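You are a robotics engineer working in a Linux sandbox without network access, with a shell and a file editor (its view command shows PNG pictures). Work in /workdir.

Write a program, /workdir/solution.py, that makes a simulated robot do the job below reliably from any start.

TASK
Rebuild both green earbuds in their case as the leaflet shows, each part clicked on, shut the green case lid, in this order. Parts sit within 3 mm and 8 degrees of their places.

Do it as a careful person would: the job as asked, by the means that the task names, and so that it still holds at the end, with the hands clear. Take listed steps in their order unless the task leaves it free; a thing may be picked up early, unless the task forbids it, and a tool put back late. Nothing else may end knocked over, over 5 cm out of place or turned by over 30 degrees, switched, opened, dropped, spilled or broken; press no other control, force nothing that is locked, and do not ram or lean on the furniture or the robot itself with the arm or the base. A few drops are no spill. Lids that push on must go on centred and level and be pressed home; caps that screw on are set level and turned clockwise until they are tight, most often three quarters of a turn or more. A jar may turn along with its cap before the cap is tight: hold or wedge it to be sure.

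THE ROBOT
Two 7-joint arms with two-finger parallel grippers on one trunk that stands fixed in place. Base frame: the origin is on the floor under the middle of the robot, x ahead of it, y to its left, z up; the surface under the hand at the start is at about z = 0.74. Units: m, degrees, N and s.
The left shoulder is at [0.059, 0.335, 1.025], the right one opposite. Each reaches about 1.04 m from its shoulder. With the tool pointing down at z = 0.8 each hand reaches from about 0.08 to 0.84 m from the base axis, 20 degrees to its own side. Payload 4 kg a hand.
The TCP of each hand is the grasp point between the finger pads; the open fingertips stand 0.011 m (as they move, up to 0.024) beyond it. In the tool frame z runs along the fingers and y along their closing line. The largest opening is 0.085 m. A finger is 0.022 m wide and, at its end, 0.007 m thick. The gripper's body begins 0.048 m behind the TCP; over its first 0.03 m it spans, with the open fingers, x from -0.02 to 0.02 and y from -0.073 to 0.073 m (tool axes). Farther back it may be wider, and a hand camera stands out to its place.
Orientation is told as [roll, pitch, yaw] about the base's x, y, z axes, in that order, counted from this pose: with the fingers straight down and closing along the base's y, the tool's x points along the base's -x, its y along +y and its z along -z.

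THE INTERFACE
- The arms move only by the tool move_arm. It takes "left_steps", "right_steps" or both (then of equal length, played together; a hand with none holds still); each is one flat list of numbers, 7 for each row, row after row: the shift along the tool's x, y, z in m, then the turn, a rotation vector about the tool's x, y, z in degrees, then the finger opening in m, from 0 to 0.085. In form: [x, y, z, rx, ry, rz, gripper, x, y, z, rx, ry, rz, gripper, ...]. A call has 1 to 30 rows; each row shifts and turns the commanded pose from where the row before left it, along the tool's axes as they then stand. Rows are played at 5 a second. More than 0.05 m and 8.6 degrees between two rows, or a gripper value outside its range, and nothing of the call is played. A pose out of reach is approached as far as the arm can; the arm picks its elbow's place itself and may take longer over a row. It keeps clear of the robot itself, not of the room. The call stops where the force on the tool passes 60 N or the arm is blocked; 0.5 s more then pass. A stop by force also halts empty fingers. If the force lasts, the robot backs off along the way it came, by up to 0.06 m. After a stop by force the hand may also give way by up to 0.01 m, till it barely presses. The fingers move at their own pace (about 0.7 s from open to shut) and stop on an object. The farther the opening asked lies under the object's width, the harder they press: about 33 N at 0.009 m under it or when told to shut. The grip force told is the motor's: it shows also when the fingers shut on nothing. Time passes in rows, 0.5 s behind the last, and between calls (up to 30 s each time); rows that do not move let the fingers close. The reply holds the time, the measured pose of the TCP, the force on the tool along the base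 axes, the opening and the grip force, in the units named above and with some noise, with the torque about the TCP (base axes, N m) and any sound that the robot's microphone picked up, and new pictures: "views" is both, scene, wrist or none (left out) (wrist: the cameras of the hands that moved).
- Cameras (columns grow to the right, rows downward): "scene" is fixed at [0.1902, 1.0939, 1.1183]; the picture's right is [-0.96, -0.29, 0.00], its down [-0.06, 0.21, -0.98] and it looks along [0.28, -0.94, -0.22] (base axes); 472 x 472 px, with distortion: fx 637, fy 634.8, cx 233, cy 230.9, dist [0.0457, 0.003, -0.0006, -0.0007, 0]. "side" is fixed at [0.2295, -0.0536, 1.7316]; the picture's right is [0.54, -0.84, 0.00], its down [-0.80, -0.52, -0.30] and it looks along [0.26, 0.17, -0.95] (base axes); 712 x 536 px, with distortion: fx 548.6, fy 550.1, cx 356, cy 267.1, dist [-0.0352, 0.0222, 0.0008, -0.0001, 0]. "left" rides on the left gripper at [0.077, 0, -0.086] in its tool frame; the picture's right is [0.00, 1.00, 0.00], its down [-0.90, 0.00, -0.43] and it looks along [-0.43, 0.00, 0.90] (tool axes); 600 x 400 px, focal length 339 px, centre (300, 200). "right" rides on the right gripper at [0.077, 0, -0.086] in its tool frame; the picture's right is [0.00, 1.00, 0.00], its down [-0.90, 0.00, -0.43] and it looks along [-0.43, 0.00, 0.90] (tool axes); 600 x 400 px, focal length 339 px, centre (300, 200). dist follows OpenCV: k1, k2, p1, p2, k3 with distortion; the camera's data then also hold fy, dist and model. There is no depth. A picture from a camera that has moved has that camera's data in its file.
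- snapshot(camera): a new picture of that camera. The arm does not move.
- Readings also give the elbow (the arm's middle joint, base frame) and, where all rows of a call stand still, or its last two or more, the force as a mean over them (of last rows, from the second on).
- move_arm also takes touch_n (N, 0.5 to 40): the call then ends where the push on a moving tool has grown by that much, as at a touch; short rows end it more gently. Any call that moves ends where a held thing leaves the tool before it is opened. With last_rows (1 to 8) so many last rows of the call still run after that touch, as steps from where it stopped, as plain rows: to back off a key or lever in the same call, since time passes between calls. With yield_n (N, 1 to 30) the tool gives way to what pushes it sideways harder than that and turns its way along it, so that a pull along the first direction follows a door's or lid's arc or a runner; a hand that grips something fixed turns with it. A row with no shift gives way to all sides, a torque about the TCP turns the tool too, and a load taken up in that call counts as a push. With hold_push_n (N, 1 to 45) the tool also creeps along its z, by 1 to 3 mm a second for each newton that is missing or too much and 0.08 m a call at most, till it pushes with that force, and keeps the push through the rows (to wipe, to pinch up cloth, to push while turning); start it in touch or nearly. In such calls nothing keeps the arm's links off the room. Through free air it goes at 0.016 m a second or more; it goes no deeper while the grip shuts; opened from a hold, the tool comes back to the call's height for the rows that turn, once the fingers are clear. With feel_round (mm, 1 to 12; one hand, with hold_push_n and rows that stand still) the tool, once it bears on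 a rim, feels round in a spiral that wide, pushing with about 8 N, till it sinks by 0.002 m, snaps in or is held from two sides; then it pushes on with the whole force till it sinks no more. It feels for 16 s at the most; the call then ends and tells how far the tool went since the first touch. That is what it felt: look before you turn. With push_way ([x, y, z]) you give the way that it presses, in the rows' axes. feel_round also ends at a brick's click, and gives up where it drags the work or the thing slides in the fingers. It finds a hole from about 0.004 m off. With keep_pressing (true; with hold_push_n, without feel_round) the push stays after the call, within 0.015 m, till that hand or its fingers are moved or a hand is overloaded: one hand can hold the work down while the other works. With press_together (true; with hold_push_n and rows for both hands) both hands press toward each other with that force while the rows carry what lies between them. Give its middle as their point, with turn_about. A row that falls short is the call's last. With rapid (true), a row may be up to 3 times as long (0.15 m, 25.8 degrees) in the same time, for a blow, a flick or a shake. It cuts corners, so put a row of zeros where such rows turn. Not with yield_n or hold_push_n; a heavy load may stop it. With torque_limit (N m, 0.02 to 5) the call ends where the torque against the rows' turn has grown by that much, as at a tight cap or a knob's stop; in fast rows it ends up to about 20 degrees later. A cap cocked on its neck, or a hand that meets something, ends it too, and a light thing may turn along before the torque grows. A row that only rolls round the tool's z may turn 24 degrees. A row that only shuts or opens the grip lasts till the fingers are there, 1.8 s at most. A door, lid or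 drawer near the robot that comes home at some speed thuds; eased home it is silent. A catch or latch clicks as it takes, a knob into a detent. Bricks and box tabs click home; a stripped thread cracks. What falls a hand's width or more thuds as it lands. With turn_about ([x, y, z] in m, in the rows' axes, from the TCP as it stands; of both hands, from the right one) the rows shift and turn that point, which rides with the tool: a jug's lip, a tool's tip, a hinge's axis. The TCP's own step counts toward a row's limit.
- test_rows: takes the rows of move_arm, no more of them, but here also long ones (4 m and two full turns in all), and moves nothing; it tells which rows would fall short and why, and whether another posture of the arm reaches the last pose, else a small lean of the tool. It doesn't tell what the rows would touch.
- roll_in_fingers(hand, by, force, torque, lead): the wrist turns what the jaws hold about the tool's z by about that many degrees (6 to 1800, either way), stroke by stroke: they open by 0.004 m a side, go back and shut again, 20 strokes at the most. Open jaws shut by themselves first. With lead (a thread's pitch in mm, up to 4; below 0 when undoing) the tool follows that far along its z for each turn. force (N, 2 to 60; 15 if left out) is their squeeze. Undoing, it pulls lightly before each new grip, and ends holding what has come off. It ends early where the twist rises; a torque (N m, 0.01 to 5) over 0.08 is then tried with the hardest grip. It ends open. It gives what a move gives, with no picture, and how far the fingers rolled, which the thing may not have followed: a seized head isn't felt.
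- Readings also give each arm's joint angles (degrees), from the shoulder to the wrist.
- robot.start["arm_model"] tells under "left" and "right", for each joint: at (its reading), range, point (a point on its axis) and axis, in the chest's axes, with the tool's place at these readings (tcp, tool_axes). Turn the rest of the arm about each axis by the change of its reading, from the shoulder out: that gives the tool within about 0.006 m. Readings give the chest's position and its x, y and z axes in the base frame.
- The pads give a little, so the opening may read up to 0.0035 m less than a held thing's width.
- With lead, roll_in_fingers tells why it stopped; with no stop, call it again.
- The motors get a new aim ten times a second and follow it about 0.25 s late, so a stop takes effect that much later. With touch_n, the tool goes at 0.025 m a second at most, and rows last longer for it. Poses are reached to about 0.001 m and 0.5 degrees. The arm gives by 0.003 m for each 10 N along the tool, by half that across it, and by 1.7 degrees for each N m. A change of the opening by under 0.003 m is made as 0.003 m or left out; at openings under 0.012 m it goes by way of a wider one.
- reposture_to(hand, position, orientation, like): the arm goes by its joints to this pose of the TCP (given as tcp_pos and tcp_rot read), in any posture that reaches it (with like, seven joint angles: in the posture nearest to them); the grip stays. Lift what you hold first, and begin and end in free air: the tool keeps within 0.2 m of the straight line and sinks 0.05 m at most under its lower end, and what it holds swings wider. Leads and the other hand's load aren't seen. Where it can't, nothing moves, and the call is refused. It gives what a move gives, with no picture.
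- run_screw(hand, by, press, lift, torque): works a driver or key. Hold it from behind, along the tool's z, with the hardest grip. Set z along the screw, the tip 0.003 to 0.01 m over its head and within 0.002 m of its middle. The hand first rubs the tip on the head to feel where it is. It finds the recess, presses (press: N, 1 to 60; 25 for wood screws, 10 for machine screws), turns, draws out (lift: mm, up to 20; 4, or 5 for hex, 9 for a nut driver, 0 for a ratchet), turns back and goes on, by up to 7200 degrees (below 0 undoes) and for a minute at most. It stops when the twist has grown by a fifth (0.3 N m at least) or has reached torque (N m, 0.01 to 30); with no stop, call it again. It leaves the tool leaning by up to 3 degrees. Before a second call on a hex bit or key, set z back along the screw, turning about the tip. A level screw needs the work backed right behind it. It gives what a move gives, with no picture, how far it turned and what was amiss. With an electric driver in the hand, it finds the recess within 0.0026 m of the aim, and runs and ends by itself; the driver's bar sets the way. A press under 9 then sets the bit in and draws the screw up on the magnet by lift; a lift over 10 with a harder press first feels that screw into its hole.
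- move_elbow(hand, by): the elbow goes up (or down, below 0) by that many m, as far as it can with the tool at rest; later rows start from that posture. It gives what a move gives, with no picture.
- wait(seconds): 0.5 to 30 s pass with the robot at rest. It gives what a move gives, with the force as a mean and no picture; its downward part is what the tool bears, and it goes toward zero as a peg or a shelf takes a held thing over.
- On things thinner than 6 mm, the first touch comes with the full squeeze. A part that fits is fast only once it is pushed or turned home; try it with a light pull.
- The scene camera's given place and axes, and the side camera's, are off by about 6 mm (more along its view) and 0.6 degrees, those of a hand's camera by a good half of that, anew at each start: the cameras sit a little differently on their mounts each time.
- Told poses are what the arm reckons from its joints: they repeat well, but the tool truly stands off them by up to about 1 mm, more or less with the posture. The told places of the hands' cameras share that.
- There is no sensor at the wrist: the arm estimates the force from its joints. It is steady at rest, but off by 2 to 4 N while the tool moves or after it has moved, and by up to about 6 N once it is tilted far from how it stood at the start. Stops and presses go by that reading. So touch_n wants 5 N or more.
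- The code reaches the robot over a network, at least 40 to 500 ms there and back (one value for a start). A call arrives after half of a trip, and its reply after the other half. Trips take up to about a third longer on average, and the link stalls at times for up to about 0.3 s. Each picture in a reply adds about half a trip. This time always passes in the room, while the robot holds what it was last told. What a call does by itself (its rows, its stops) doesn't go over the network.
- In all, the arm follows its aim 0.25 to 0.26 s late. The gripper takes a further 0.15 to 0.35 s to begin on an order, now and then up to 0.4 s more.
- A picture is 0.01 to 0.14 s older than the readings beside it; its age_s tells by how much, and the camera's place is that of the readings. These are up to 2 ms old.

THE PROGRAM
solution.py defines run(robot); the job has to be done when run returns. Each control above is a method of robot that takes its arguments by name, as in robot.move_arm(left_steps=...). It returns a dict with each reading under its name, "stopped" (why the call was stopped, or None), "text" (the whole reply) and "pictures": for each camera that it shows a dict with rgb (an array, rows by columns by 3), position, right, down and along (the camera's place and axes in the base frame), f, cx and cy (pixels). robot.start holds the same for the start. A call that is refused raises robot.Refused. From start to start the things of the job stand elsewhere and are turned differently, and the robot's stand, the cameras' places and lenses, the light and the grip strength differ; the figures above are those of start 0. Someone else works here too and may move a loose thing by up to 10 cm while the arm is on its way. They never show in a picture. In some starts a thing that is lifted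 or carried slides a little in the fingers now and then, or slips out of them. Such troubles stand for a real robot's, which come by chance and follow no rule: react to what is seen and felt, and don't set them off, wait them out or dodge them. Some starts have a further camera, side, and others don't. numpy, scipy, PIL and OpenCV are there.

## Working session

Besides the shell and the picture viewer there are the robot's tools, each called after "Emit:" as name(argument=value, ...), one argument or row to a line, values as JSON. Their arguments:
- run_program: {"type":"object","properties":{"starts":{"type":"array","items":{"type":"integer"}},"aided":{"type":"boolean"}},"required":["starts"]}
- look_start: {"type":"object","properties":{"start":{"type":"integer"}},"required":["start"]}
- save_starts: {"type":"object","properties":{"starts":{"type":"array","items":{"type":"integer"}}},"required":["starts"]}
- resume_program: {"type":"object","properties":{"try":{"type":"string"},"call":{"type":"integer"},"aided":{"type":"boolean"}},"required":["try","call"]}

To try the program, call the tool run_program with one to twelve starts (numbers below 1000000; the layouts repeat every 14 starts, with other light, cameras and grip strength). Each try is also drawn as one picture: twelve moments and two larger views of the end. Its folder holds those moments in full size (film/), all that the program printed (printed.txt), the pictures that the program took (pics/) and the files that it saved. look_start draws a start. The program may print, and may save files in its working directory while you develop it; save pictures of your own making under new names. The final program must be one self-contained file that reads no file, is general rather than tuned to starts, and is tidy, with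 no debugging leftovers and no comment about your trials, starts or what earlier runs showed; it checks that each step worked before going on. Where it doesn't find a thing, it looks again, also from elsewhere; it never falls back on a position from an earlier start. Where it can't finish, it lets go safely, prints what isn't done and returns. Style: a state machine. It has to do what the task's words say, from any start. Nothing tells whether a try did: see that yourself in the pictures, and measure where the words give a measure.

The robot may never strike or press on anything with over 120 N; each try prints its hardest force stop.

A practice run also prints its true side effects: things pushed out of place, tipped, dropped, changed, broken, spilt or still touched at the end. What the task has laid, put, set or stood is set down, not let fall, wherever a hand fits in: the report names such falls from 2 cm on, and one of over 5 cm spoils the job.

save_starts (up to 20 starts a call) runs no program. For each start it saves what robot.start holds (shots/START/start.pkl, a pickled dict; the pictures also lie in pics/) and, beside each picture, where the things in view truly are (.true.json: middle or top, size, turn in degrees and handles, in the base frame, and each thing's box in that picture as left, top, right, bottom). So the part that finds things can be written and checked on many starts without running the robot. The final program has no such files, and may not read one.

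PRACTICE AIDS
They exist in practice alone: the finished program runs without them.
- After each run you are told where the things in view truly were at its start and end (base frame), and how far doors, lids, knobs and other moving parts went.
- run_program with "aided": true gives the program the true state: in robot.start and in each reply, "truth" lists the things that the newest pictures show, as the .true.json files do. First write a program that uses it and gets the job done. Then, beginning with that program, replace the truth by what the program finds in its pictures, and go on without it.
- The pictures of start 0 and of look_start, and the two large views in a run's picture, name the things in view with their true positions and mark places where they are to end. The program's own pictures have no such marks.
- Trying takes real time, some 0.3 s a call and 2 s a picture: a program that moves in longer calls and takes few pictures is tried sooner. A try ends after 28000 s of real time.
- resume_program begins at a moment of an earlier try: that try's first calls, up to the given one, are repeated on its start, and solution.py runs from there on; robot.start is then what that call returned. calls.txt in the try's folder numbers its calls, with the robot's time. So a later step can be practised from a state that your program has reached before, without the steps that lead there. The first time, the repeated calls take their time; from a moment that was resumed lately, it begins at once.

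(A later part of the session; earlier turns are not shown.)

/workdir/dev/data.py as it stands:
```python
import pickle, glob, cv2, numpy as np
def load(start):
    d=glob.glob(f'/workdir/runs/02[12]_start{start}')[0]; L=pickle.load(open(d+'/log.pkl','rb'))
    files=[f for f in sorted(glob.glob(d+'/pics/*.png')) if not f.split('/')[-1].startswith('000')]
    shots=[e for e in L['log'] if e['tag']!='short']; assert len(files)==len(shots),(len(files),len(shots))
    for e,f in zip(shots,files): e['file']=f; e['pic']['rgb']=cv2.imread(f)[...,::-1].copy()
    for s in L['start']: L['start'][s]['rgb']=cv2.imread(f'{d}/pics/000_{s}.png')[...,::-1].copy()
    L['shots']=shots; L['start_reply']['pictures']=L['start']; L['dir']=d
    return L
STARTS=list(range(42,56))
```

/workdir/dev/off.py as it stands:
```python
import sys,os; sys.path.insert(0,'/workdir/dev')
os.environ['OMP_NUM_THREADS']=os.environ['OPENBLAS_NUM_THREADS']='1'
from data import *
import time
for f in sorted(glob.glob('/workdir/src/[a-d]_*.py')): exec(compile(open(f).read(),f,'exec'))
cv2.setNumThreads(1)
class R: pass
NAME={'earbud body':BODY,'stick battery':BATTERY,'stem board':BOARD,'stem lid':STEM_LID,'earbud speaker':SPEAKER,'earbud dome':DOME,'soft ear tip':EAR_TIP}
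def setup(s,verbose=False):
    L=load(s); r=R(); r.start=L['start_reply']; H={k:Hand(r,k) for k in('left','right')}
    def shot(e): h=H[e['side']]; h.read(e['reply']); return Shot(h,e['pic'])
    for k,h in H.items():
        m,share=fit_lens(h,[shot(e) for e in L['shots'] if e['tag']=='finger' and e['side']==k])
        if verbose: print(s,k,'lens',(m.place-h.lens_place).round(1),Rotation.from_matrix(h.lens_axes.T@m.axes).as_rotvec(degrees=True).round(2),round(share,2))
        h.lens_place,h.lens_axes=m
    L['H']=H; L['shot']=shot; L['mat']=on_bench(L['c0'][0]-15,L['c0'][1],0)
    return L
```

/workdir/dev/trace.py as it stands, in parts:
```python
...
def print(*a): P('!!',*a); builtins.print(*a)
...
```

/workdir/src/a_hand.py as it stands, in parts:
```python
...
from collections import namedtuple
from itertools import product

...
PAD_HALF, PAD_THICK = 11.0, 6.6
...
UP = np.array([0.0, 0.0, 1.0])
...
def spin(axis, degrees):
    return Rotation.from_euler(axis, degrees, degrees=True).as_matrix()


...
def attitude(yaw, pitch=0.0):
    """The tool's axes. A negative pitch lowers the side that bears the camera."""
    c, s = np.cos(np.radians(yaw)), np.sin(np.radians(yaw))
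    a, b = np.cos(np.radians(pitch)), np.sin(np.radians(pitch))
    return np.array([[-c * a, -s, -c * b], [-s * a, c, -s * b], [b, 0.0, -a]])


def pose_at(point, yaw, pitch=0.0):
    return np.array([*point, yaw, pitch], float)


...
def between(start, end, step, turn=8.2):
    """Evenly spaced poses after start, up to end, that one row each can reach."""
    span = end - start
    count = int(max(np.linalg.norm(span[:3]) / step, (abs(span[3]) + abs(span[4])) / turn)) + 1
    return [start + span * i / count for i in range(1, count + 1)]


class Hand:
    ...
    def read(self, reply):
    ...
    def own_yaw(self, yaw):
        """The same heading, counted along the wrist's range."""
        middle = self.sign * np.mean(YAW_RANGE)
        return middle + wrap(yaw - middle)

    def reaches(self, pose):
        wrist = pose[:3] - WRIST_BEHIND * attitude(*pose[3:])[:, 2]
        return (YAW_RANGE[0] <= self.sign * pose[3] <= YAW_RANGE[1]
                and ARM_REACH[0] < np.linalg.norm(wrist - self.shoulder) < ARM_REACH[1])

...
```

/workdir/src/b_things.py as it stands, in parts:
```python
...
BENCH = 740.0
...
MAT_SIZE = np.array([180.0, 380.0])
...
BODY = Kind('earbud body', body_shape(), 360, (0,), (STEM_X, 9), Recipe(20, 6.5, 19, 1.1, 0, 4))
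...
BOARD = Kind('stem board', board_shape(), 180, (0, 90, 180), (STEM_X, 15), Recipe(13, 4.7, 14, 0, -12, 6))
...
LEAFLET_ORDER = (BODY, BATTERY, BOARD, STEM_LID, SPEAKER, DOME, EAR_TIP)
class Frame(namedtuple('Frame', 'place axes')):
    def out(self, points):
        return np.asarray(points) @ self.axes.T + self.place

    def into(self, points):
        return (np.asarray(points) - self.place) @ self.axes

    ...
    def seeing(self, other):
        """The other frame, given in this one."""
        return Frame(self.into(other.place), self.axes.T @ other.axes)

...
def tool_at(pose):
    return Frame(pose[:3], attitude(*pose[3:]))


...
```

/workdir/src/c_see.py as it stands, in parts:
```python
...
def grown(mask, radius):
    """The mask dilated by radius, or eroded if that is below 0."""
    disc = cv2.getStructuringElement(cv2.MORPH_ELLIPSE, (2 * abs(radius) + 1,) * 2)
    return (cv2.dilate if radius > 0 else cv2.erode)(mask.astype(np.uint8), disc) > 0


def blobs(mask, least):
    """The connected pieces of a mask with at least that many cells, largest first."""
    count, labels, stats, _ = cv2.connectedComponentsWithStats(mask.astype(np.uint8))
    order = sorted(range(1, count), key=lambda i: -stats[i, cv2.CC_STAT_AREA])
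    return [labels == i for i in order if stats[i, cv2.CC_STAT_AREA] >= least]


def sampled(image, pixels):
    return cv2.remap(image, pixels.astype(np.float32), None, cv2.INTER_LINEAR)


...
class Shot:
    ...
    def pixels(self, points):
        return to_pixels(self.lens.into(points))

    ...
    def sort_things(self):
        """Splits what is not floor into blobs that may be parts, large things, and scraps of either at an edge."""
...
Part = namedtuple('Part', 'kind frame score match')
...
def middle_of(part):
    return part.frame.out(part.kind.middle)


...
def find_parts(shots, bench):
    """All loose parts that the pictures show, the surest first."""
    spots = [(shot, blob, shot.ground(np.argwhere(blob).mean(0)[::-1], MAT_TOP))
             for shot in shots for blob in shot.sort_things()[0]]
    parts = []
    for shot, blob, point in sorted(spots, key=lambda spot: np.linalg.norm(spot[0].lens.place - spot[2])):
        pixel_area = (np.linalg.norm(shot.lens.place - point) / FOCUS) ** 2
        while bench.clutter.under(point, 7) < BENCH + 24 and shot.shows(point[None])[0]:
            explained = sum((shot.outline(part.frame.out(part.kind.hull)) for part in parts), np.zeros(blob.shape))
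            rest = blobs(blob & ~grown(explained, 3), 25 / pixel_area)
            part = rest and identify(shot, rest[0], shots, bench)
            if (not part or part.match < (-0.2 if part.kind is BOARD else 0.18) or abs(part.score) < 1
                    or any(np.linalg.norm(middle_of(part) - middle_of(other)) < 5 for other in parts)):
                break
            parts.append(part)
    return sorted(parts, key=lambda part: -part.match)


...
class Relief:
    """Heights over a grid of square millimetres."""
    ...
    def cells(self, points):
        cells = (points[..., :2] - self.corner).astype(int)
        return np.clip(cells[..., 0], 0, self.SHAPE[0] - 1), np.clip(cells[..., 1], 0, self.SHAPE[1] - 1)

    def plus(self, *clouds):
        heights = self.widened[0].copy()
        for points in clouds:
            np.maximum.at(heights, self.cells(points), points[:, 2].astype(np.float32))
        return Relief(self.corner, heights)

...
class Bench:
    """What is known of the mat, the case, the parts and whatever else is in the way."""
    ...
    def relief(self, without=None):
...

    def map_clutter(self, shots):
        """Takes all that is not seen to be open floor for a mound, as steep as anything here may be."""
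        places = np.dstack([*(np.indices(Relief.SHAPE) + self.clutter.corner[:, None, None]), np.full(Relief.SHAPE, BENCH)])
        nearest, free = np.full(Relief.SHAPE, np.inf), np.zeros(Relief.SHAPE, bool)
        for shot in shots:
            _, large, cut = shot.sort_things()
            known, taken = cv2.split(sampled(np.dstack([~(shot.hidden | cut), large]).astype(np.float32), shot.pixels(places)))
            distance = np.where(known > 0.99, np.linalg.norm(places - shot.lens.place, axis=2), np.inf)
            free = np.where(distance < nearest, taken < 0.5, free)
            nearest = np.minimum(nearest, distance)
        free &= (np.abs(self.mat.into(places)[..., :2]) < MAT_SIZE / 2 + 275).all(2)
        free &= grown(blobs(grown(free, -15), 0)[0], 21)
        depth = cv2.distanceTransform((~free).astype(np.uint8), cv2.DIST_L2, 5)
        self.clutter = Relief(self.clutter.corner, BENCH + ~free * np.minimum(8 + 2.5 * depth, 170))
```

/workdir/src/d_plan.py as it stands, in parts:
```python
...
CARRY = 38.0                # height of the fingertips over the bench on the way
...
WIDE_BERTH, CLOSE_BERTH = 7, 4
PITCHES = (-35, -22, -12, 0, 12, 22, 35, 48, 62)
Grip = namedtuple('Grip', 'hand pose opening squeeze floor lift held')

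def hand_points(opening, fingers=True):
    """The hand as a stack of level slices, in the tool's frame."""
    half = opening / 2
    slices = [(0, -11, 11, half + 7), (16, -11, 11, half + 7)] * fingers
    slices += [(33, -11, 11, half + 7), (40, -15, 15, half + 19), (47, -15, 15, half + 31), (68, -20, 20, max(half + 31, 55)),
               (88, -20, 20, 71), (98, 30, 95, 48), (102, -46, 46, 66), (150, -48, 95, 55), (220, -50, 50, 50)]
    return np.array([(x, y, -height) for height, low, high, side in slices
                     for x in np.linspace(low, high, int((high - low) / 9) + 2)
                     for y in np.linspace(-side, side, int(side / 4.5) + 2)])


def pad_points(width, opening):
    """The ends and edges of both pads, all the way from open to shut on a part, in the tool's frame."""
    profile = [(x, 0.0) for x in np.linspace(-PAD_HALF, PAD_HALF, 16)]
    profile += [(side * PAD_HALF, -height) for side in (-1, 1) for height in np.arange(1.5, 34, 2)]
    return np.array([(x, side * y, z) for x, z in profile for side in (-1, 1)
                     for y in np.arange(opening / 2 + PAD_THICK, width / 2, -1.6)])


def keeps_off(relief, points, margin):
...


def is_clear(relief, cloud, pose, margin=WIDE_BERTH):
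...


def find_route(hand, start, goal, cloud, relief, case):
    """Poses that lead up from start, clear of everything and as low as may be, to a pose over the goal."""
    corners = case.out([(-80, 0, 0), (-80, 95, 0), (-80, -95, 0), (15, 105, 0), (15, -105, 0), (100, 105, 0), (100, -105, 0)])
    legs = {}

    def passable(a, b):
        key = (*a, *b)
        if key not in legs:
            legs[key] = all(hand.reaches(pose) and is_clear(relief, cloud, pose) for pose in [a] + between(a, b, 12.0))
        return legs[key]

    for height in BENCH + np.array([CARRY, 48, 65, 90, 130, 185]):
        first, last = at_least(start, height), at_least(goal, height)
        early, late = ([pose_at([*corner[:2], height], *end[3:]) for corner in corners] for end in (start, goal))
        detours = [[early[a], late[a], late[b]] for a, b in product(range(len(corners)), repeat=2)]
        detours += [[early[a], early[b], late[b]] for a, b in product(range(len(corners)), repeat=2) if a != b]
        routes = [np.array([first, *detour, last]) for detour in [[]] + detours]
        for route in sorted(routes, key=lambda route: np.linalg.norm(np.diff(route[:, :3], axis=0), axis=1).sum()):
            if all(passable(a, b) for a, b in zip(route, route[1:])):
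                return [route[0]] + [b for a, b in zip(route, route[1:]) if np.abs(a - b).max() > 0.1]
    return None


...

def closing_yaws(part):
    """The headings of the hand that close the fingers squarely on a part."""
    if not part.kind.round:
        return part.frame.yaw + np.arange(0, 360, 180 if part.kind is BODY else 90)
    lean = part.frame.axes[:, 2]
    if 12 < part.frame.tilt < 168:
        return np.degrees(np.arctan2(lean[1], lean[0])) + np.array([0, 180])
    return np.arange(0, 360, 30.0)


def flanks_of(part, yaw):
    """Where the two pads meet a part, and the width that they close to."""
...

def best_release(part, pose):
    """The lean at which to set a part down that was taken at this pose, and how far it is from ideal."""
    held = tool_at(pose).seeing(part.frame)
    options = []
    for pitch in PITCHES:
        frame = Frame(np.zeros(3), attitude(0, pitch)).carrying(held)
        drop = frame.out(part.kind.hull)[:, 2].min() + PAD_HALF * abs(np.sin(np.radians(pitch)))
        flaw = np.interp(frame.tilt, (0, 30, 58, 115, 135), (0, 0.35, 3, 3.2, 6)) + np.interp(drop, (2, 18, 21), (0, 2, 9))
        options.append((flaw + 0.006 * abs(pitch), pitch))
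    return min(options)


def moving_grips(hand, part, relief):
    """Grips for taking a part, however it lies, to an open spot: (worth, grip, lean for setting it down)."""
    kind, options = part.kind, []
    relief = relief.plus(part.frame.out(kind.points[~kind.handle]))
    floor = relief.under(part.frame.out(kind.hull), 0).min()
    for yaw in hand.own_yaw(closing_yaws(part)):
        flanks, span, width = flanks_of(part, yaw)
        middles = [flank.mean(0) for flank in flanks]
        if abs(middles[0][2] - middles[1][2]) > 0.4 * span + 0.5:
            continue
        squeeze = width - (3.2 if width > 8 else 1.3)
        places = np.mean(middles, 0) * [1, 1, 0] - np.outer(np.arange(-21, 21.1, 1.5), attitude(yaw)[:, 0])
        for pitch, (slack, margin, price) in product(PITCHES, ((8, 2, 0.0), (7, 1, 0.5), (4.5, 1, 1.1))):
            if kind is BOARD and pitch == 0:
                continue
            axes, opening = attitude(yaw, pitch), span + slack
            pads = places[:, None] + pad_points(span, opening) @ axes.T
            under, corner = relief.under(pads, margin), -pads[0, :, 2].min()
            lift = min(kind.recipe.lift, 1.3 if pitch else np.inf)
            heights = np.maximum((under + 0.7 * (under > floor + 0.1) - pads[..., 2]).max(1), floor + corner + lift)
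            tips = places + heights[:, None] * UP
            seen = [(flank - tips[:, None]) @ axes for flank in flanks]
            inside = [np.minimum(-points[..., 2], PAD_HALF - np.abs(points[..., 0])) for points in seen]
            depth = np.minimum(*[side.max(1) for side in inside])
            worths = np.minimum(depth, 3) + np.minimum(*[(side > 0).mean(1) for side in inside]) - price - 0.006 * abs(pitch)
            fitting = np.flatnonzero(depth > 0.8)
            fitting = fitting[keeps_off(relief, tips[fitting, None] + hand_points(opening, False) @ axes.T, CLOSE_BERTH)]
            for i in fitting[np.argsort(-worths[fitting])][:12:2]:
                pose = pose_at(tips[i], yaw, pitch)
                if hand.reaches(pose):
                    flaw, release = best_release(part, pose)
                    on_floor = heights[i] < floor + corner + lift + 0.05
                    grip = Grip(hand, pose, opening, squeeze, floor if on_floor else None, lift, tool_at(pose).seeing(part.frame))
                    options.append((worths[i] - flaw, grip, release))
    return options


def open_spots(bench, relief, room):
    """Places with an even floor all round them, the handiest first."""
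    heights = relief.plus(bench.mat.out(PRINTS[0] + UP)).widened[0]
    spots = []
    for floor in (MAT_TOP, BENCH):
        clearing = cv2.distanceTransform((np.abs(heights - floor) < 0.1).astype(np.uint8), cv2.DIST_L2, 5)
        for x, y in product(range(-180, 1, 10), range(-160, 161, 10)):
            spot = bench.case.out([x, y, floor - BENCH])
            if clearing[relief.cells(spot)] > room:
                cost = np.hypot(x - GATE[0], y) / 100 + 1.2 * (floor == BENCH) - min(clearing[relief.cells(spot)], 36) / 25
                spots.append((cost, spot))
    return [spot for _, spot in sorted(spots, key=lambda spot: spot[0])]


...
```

```bash
cd /workdir/dev; cat > t13.py <<'E'
from off import *
import pickle
np.set_printoptions(suppress=True,linewidth=200)
K={k.name:k for k in LEAFLET_ORDER}; ims=[]
for s,xy in ((47,(3,-70)),(53,(108,-67)),(55,(69,35)),(55,(-42,-106)),(48,(-79,-117)),(42,(16,-392))):
    L=load(s); D=pickle.load(open(f'/tmp/bench{s}.pkl','rb')); B=Bench(Frame(*D['mat'])); B.clutter=Relief(B.clutter.corner,D['clutter'])
    B.loose=[Part(K[n],Frame(*f),0,0) for t,n,f,sc,m,fl in D['looks']]; part=min(B.loose,key=lambda p:np.linalg.norm((middle_of(p)-L['c0'])[:2]-xy))
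    print(s,part.kind.name,(middle_of(part)-L['c0']).round(1),Rotation.from_matrix(part.frame.axes).as_euler('xyz',degrees=True).round())
    for yaw in closing_yaws(part):
        f,span,w=flanks_of(part,yaw); print('   ',round(yaw),[(len(x),(x.mean(0)-L['c0']).round(1)) for x in f],round(span,1))
    rl=B.relief(); half=100 if s in(53,42) or xy[0]==69 else 25; c=rl.cells(middle_of(part)); h=rl.widened[0][c[0]-half:c[0]+half,c[1]-half:c[1]+half]-740
    ims.append(cv2.resize(cv2.applyColorMap((np.sqrt(h/h.max())*255).astype('u1'),cv2.COLORMAP_TURBO),(400,400),interpolation=cv2.INTER_NEAREST))
cv2.imwrite('../v/a.png',np.vstack([np.hstack(ims[:3]),np.hstack(ims[3:])]))
E
python3 t13.py
```

```text
47 stem board [  2.8 -70.1   7.9] [ 0. -0. 62.]
    62 [(118, array([  5.3, -71.4,   7.5])), (120, array([  0.4, -68.8,   7.6]))] 5.9
    152 [(36, array([  7.5, -61.2,   7.6])), (36, array([ -2. , -78.9,   7.5]))] 20.5
    242 [(120, array([  0.4, -68.8,   7.6])), (118, array([  5.3, -71.4,   7.5]))] 5.9
    332 [(36, array([ -2. , -78.9,   7.5])), (36, array([  7.5, -61.2,   7.6]))] 20.5
53 earbud body [107.7 -67.4   2.8] [ 0.  0. 95.]
    95 [(200, array([111.8, -58.1,   2.7])), (200, array([102.1, -59. ,   2.7]))] 10.0
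    275 [(200, array([102.1, -59. ,   2.7])), (200, array([111.8, -58.1,   2.7]))] 10.0
55 earbud body [69.2 35.2  5.4] [ -7.   7. -45.]
    -45 [(199, array([72. , 25.6,  4.2])), (166, array([78.8, 32.5,  4. ]))] 10.1
    135 [(166, array([78.8, 32.5,  4. ])), (199, array([72. , 25.6,  4.2]))] 10.1
55 stem board [ -41.9 -105.8    9.1] [-37.  15. 113.]
    113 [(90, array([ -39.7, -104.4,   10.2])), (102, array([ -43.8, -107. ,    7.6]))] 5.2
    203 [(13, array([-44.6, -96.1,   7.3])), (12, array([ -38.9, -115.6,   10.3]))] 20.8
    293 [(102, array([ -43.8, -107. ,    7.6])), (90, array([ -39.7, -104.4,   10.2]))] 5.2
    383 [(12, array([ -38.9, -115.6,   10.3])), (13, array([-44.6, -96.1,   7.3]))] 20.8
48 stick battery [ -79.  -117.4    7.3] [91.  0. 93.]
    93 [(311, array([ -77. , -117.3,    7.3])), (311, array([ -80.9, -117.5,    7.4]))] 4.2
    183 [(76, array([ -79.4, -107.2,    7.3])), (82, array([ -78.5, -127.5,    7.1]))] 20.6
    273 [(311, array([ -80.9, -117.5,    7.4])), (311, array([ -77. , -117.3,    7.3]))] 4.2
    363 [(82, array([ -78.5, -127.5,    7.1])), (76, array([ -79.4, -107.2,    7.3]))] 20.6
42 ear tip [  16.5 -392.1    5.2] [130.  -0.  87.]
    -3 [(33, array([  15.4, -397.9,    5.8])), (32, array([  16.1, -386.1,    5.8]))] 12.3
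    177 [(32, array([  16.1, -386.1,    5.8])), (33, array([  15.4, -397.9,    5.8]))] 12.3
```

View /workdir/v/a.png

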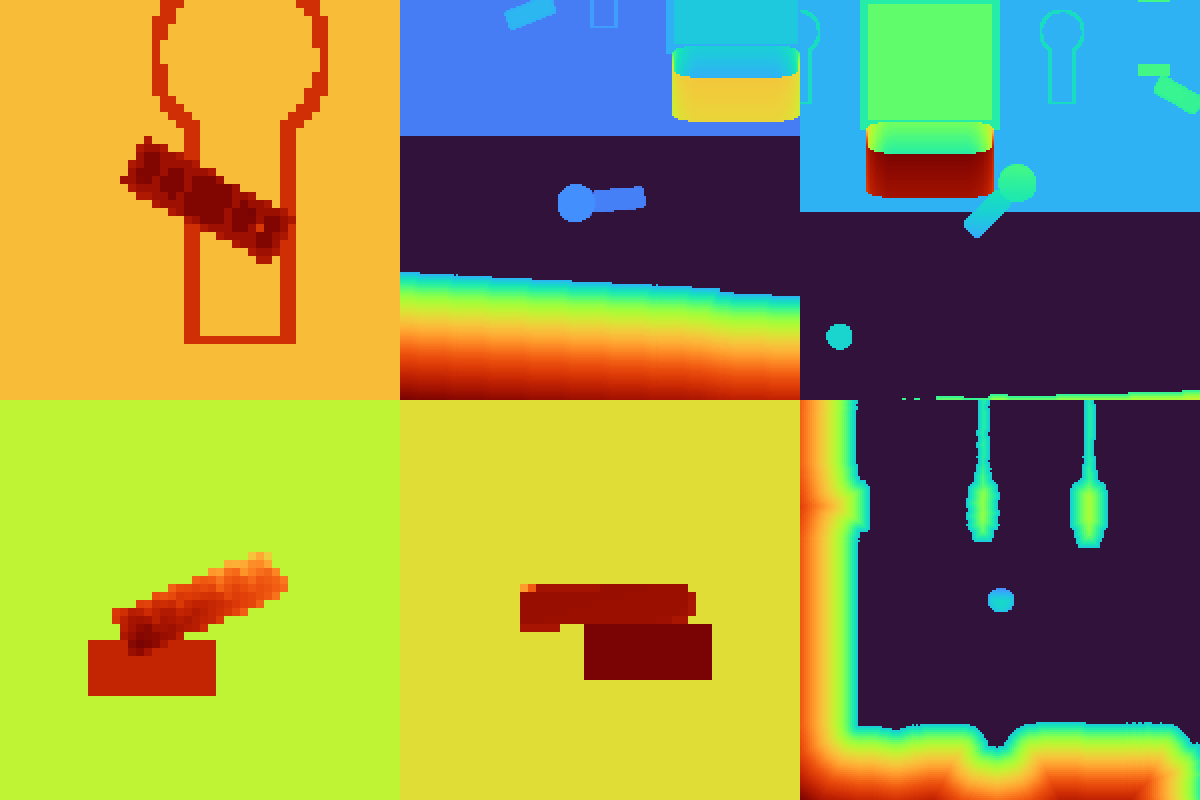

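```bash
cd /workdir; python3 - <<'E'
p='src/d_plan.py'; s=open(p).read()
a=s.index("def closing_yaws"); b=s.index("def best_release")
s=s[:a]+'''def holds_on(part):
    """Ways to close the fingers on a part: their heading, the points between them, and how far they will turn it."""
    kind, lean, all_round = part.kind, part.frame.axes[:, 2], np.arange(0, 360, 30.0)
    if kind.round:
        yaws = np.degrees(np.arctan2(lean[1], lean[0])) + np.array([0, 180]) if 12 < part.frame.tilt < 168 else all_round
        return [(yaw, kind.handle, 0) for yaw in yaws]
    holds = [(part.frame.yaw + turn + twist, kind.handle, twist) for turn in (0, 180) for twist in (0, -15, 15, -30, 30)]
    if kind is BODY:
        return holds + [(yaw, ~kind.handle, 0) for yaw in all_round]
    return holds + [(part.frame.yaw + turn, kind.handle, 0) for turn in (90, 270)]


def flanks_of(points, yaw):
    """Where the two pads meet these points; a short flank counts only with its middle."""
    across, ahead = attitude(yaw)[:, 1], attitude(yaw)[:, 0]
    flanks = [points[side * points @ across > (side * points @ across).max() - 0.5] for side in (-1, 1)]
    return [flank - (np.ptp(flank @ ahead) < 10) * np.outer((flank - flank.mean(0)) @ ahead, ahead) for flank in flanks]


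'''+s[b:]
a=s.index("def moving_grips"); b=s.index("def open_spots")
s=s[:a]+'''def moving_grips(hand, part, relief):
    """Grips for taking a part, however it lies, to an open spot: (worth, grip, lean for setting it down)."""
    return [option for yaw, handle, twist in holds_on(part) for option in grips_along(hand, part, relief, hand.own_yaw(yaw), handle, twist)]


def grips_along(hand, part, relief, yaw, handle, twist):
    """Slides the pads along one heading at every lean, each time as low as they can go, and rates their hold."""
    kind, across = part.kind, attitude(yaw)[:, 1]
    floor = relief.under(part.frame.out(kind.hull), 0).min()
    relief = relief.plus(part.frame.out(kind.points[~handle])) if kind is BODY else relief
    span = np.ptp(part.frame.out(kind.points[handle]) @ across)
    axes = spin('z', twist) @ part.frame.axes
    part = part._replace(frame=Frame(part.frame.place, axes))
    flanks = flanks_of(part.frame.out(kind.points[handle]), yaw)
    near, far = (flank.mean(0) for flank in flanks)
    width = np.ptp(kind.points[handle], axis=0)[np.argmax(np.abs(across @ axes))]
    squeeze = width - (3.2 if width > 8 else 1.3)
    handicap = 0.03 * abs(twist) + 3 * max(0, abs(far - near)[2] / width - 0.3)
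    places = (near + far) / 2 * [1, 1, 0] + np.outer(np.arange(-21, 21.1, 1.5), attitude(yaw)[:, 0])
    for pitch, (slack, margin, price) in product(PITCHES, ((8, 2, 0.0), (7, 1, 0.5), (4.5, 1, 1.1))):
        if kind is BOARD and pitch == 0:
            continue
        axes, opening = attitude(yaw, pitch), span + slack
        pads = places[:, None] + pad_points(width, opening) @ axes.T
        under, lift = relief.under(pads, margin), min(kind.recipe.lift, 1.3 if pitch else np.inf)
        least = floor + lift - pads[0, :, 2].min()
        heights = np.maximum((under + 0.7 * (under > floor + 0.1) - pads[..., 2]).max(1), least)
        tips = places + heights[:, None] * UP
        inside = [np.minimum(-seen[..., 2], PAD_HALF - np.abs(seen[..., 0])) for seen in ((flank - tips[:, None]) @ axes for flank in flanks)]
        depth, cover = np.minimum(*[side.max(1) for side in inside]), np.minimum(*[(side > 0).mean(1) for side in inside])
        worths = np.minimum(depth, 3) + cover - price - handicap - 0.006 * abs(pitch)
        fitting = np.flatnonzero(depth > 0.8)
        fitting = fitting[keeps_off(relief, tips[fitting, None] + hand_points(opening, False) @ axes.T, CLOSE_BERTH)]
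        for i in fitting[np.argsort(-worths[fitting])][:12:2]:
            pose = pose_at(tips[i], yaw, pitch)
            if hand.reaches(pose):
                flaw, release = best_release(part, pose)
                touches = floor if heights[i] < least + 0.05 else None
                yield worths[i] - flaw, Grip(hand, pose, opening, squeeze, touches, lift, tool_at(pose).seeing(part.frame)), release


'''+s[b:]
s=s.replace('''    def passable(a, b):
        key = (*a, *b)
        if key not in legs:
            legs[key] = all(hand.reaches(pose) and is_clear(relief, cloud, pose) for pose in [a] + between(a, b, 12.0))
        return legs[key]

    for height in BENCH + np.array([CARRY, 48, 65, 90, 130, 185]):
        first, last''','''    def passable(a, b, margin):
        key = (*a, *b, margin)
        if key not in legs:
            legs[key] = all(hand.reaches(pose) and is_clear(relief, cloud, pose, margin) for pose in [a, b] + between(a, b, 8.0))
        return legs[key]

    for rise, margin in [*product((CARRY, 48), (WIDE_BERTH, CLOSE_BERTH)), *product((65, 90, 130, 185), (WIDE_BERTH,))]:
        height = BENCH + rise
        first, last''').replace("if all(passable(a, b) for","if all(passable(a, b, margin) for")
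s=s.replace("def hand_points(","@lru_cache(64)\ndef hand_points(").replace("def pad_points(","@lru_cache(64)\ndef pad_points(")
open(p,'w').write(s)
p='src/a_hand.py'; s=open(p).read()
s=s.replace("from itertools","from functools import lru_cache\nfrom itertools")
open(p,'w').write(s)
p='src/c_see.py'; s=open(p).read()
a=s.index("    def map_clutter")
s=s[:a]+'''    def map_clutter(self, shots):
        """Guesses heights for all that is not seen to be open floor.

        Thin things lie low, a bright sheet may lean up steeply, other wide things rise at once.
        """
        places = np.dstack([*(np.indices(Relief.SHAPE) + self.clutter.corner[:, None, None]), np.full(Relief.SHAPE, BENCH)])
        nearest, seen = np.full(Relief.SHAPE, np.inf), np.zeros((*Relief.SHAPE, 3), np.float32)
        for shot in shots:
            _, large, cut = shot.sort_things()
            layers = sampled(np.dstack([~(shot.hidden | cut), ~large, shot.even.min(2) > 95]).astype(np.float32), shot.pixels(places))
            distance = np.where(layers[..., 0] > 0.99, np.linalg.norm(places - shot.lens.place, axis=2), np.inf)
            seen[distance < nearest] = layers[distance < nearest]
            nearest = np.minimum(nearest, distance)
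        on_mat = self.mat.into(places)[..., :2]
        free = (seen[..., 1] > 0.5) & (np.abs(on_mat) < MAT_SIZE / 2 + 275).all(2)
        free &= grown(blobs(grown(free, -15), 0)[0], 21)
        wide = grown(grown(~free, -12), 15) & ~free
        sheet = grown(grown(grown(seen[..., 2] > 0.5, 2), -10), 30) | (on_mat[..., 0] < -MAT_SIZE[0] / 2)
        depth = cv2.distanceTransform(wide.astype(np.uint8), cv2.DIST_L2, 5)
        self.clutter = Relief(self.clutter.corner, BENCH + ~free * np.minimum(9 + 42 * (wide & ~sheet) + 1.8 * depth, 170))
'''
s=s.replace("while bench.clutter.under(point, 7) < BENCH + 24","while bench.clutter.under(point, 7) < BENCH + 18")
open(p,'w').write(s)
E
cd dev; python3 t11.py | grep "extra\|n="; python3 t12.py | grep -v "w[34]\.[0-9] . z[0-9.]* dy[-0-9]* p0>0"
```

```text
42 0.7 1.1 4.0 n=14/14
    extra speaker [-95.   7.  10.] s4 m0.25
43 0.6 1.1 3.2 n=14/14
44 0.7 1.1 4.4 n=14/14
45 0.7 1.2 3.7 n=14/14
46 0.6 1.0 3.5 n=14/14
47 0.6 1.1 4.9 n=14/14
48 0.6 1.1 3.9 n=14/14
49 0.7 1.1 4.2 n=14/14
50 0.6 1.1 3.5 n=14/14
51 0.6 1.1 4.8 n=14/14
52 0.6 1.1 3.4 n=14/14
53 0.6 1.1 3.4 n=14/14
54 0.6 1.0 3.8 n=14/14
55 0.6 1.1 3.8 n=14/15

0 ear tip [  16. -392.] T123 False [0, 64] w0.7 r z2.0 dy-90 p0>-22 o20 F [ 7. -3.] [-53.  20.] y0 0s
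0 m board [-21. -82.] T9 False [103, 132] w3.2 l z6.3 dy0 p12>22 o14 F [-9. -3.] [-70.  20.] y0 1s
1 m board [ 12. 103.] T0 False [120, 127] w1.3 l z6.3 dy0 p12>12 o14 F [-13.  -2.] [-73. -19.] y0 1s
1 m board [  8. -70.] T14 False [46, 135] w3.0 r z9.1 dy-180 p12>22 o14 - [1. 1.] [-58. -19.] y0 1s
1 dome [ 81. 111.] T18 False [93, 92] w3.3 r z5.8 dy-7 p12>0 o26 - [-6. -4.] [-66. -19.] y0 0s
2 ud body [81. 68.] T10 False [85, 40] w3.3 l z7.0 dy0 p12>22 o18 - [8. 3.] [-51. -50.] y0 2s
2 battery [-27.  59.] T0 False [141, 107] w2.2 r z13.1 dy90 p48>35 o29 F [-10.  -1.] [-60.   9.] y-90 1s
2 m board [-26. -59.] T32 False [128, 139] w3.0 l z12.6 dy90 p48>12 o28 - [-9. -2.] [-60. -10.] y90 1s
3 m board [-25.  85.] T22 False [101, 94] w2.2 l z6.3 dy-165 p12>0 o19 F [-6. -2.] [-66.  10.] y0 1s
3 speaker [128. 137.] T0 True [34, 9] w3.5 l z3.6 dy-0 p-12>-12 o20 F [ 6. -1.] [-54.  10.] y0 1s
3 tem lid [100. -15.] T0 True [6, 36] w3.2 r z3.6 dy-0 p-12>-12 o17 F [ 6. -1.] [-54.  10.] y0 1s
3 m board [ -24. -113.] T0 False [36, 143] w1.6 r z6.3 dy0 p12>12 o14 F [-19.  -4.] [-80.  10.] y0 1s
4 m board [ -37. -104.] T90 False [143, 149] w2.0 r z11.9 dy90 p-35>22 o28 - [10. -2.] [-59. -29.] y-90 1s
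5 m board [ 7. 75.] T12 False [123, 66] w2.1 l z10.0 dy0 p12>0 o14 - [-18.  -1.] [-78.  30.] y0 1s
5 dome [-108.  143.] T23 False [159, 93] w3.7 l z5.5 dy-179 p22>0 o26 - [-3. -5.] [-63.  30.] y0 0s
5 m board [  3. -70.] T0 False [86, 111] w1.1 r z8.6 dy30 p22>22 o23 - [-18.  -7.] [-80.  30.] y0 1s
6 battery [ -79. -117.] T90 False [77, 158] w0.1 l z4.9 dy0 p0>0 o12 F [-17.  -2.] [-77. -20.] y0 1s
6 m board [-10. -63.] T10 False [63, 132] w1.8 r z11.1 dy-15 p-35>-22 o18 - [17. -7.] [-42. -20.] y0 1s
7 battery [32. 66.] T180 False [118, 52] w-0.9 l z14.6 dy90 p62>-12 o29 F [-10.  -1.] [-69. -70.] y90 1s
7 m board [-26.  59.] T32 False [145, 92] w2.3 l z8.6 dy-90 p22>48 o28 - [-9. -1.] [-69. -67.] y90 1s
8 m board [-39.  59.] T0 True [122, 143] w1.8 l z6.3 dy90 p-12>-12 o28 F [ 9. -1.] [-60.   9.] y90 1s
8 m board [-21. -77.] T14 False [64, 150] w2.3 r z7.5 dy-165 p12>0 o18 - [-13.  -3.] [-73.   0.] y0 1s
9 speaker [29. 57.] T0 False [123, 58] w3.6 l z7.6 dy151 p-12>-12 o20 F [ 8. -2.] [-41. 150.] y0 1s
9 battery [ -78. -118.] T90 False [152, 160] w0.5 l z10.7 dy90 p-22>35 o28 - [10.  0.] [-49. 158.] y90 1s
9 m board [ -8. -73.] T15 False [124, 126] w3.0 r z9.1 dy180 p12>12 o14 - [1. 1.] [ -47. -150.] y0 1s
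10 m board [-22. -81.] T9 False [64, 142] w2.6 l z6.6 dy0 p-12>-22 o14 - [ 9. -2.] [-52.  -0.] y0 1s
10 dome [-70. -95.] T0 False [80, 157] w3.5 l z7.6 dy32 p-12>-12 o26 F [ 7. -4.] [-53.  -0.] y0 1s
11 dome [-110. -128.] T20 False [126, 159] w3.7 l z6.6 dy-173 p22>0 o26 - [-7. -6.] [-67.   0.] y0 0s
11 m board [ -30. -128.] T21 False [93, 158] w3.2 l z6.7 dy0 p12>22 o14 - [-5. -3.] [-66.   0.] y0 1s
12 m board [ 18. -83.] T8 False [79, 130] w3.1 l z6.3 dy-180 p-12>-12 o14 F [ 4. -1.] [-56. -10.] y0 1s
13 ud body [69. 35.] T0 False [52, 59] NONE
13 m board [ -42. -106.] T34 False [63, 155] w0.9 r z6.3 dy0 p-12>-22 o13 F [16. -6.] [-43.  -0.] y0 1s
```

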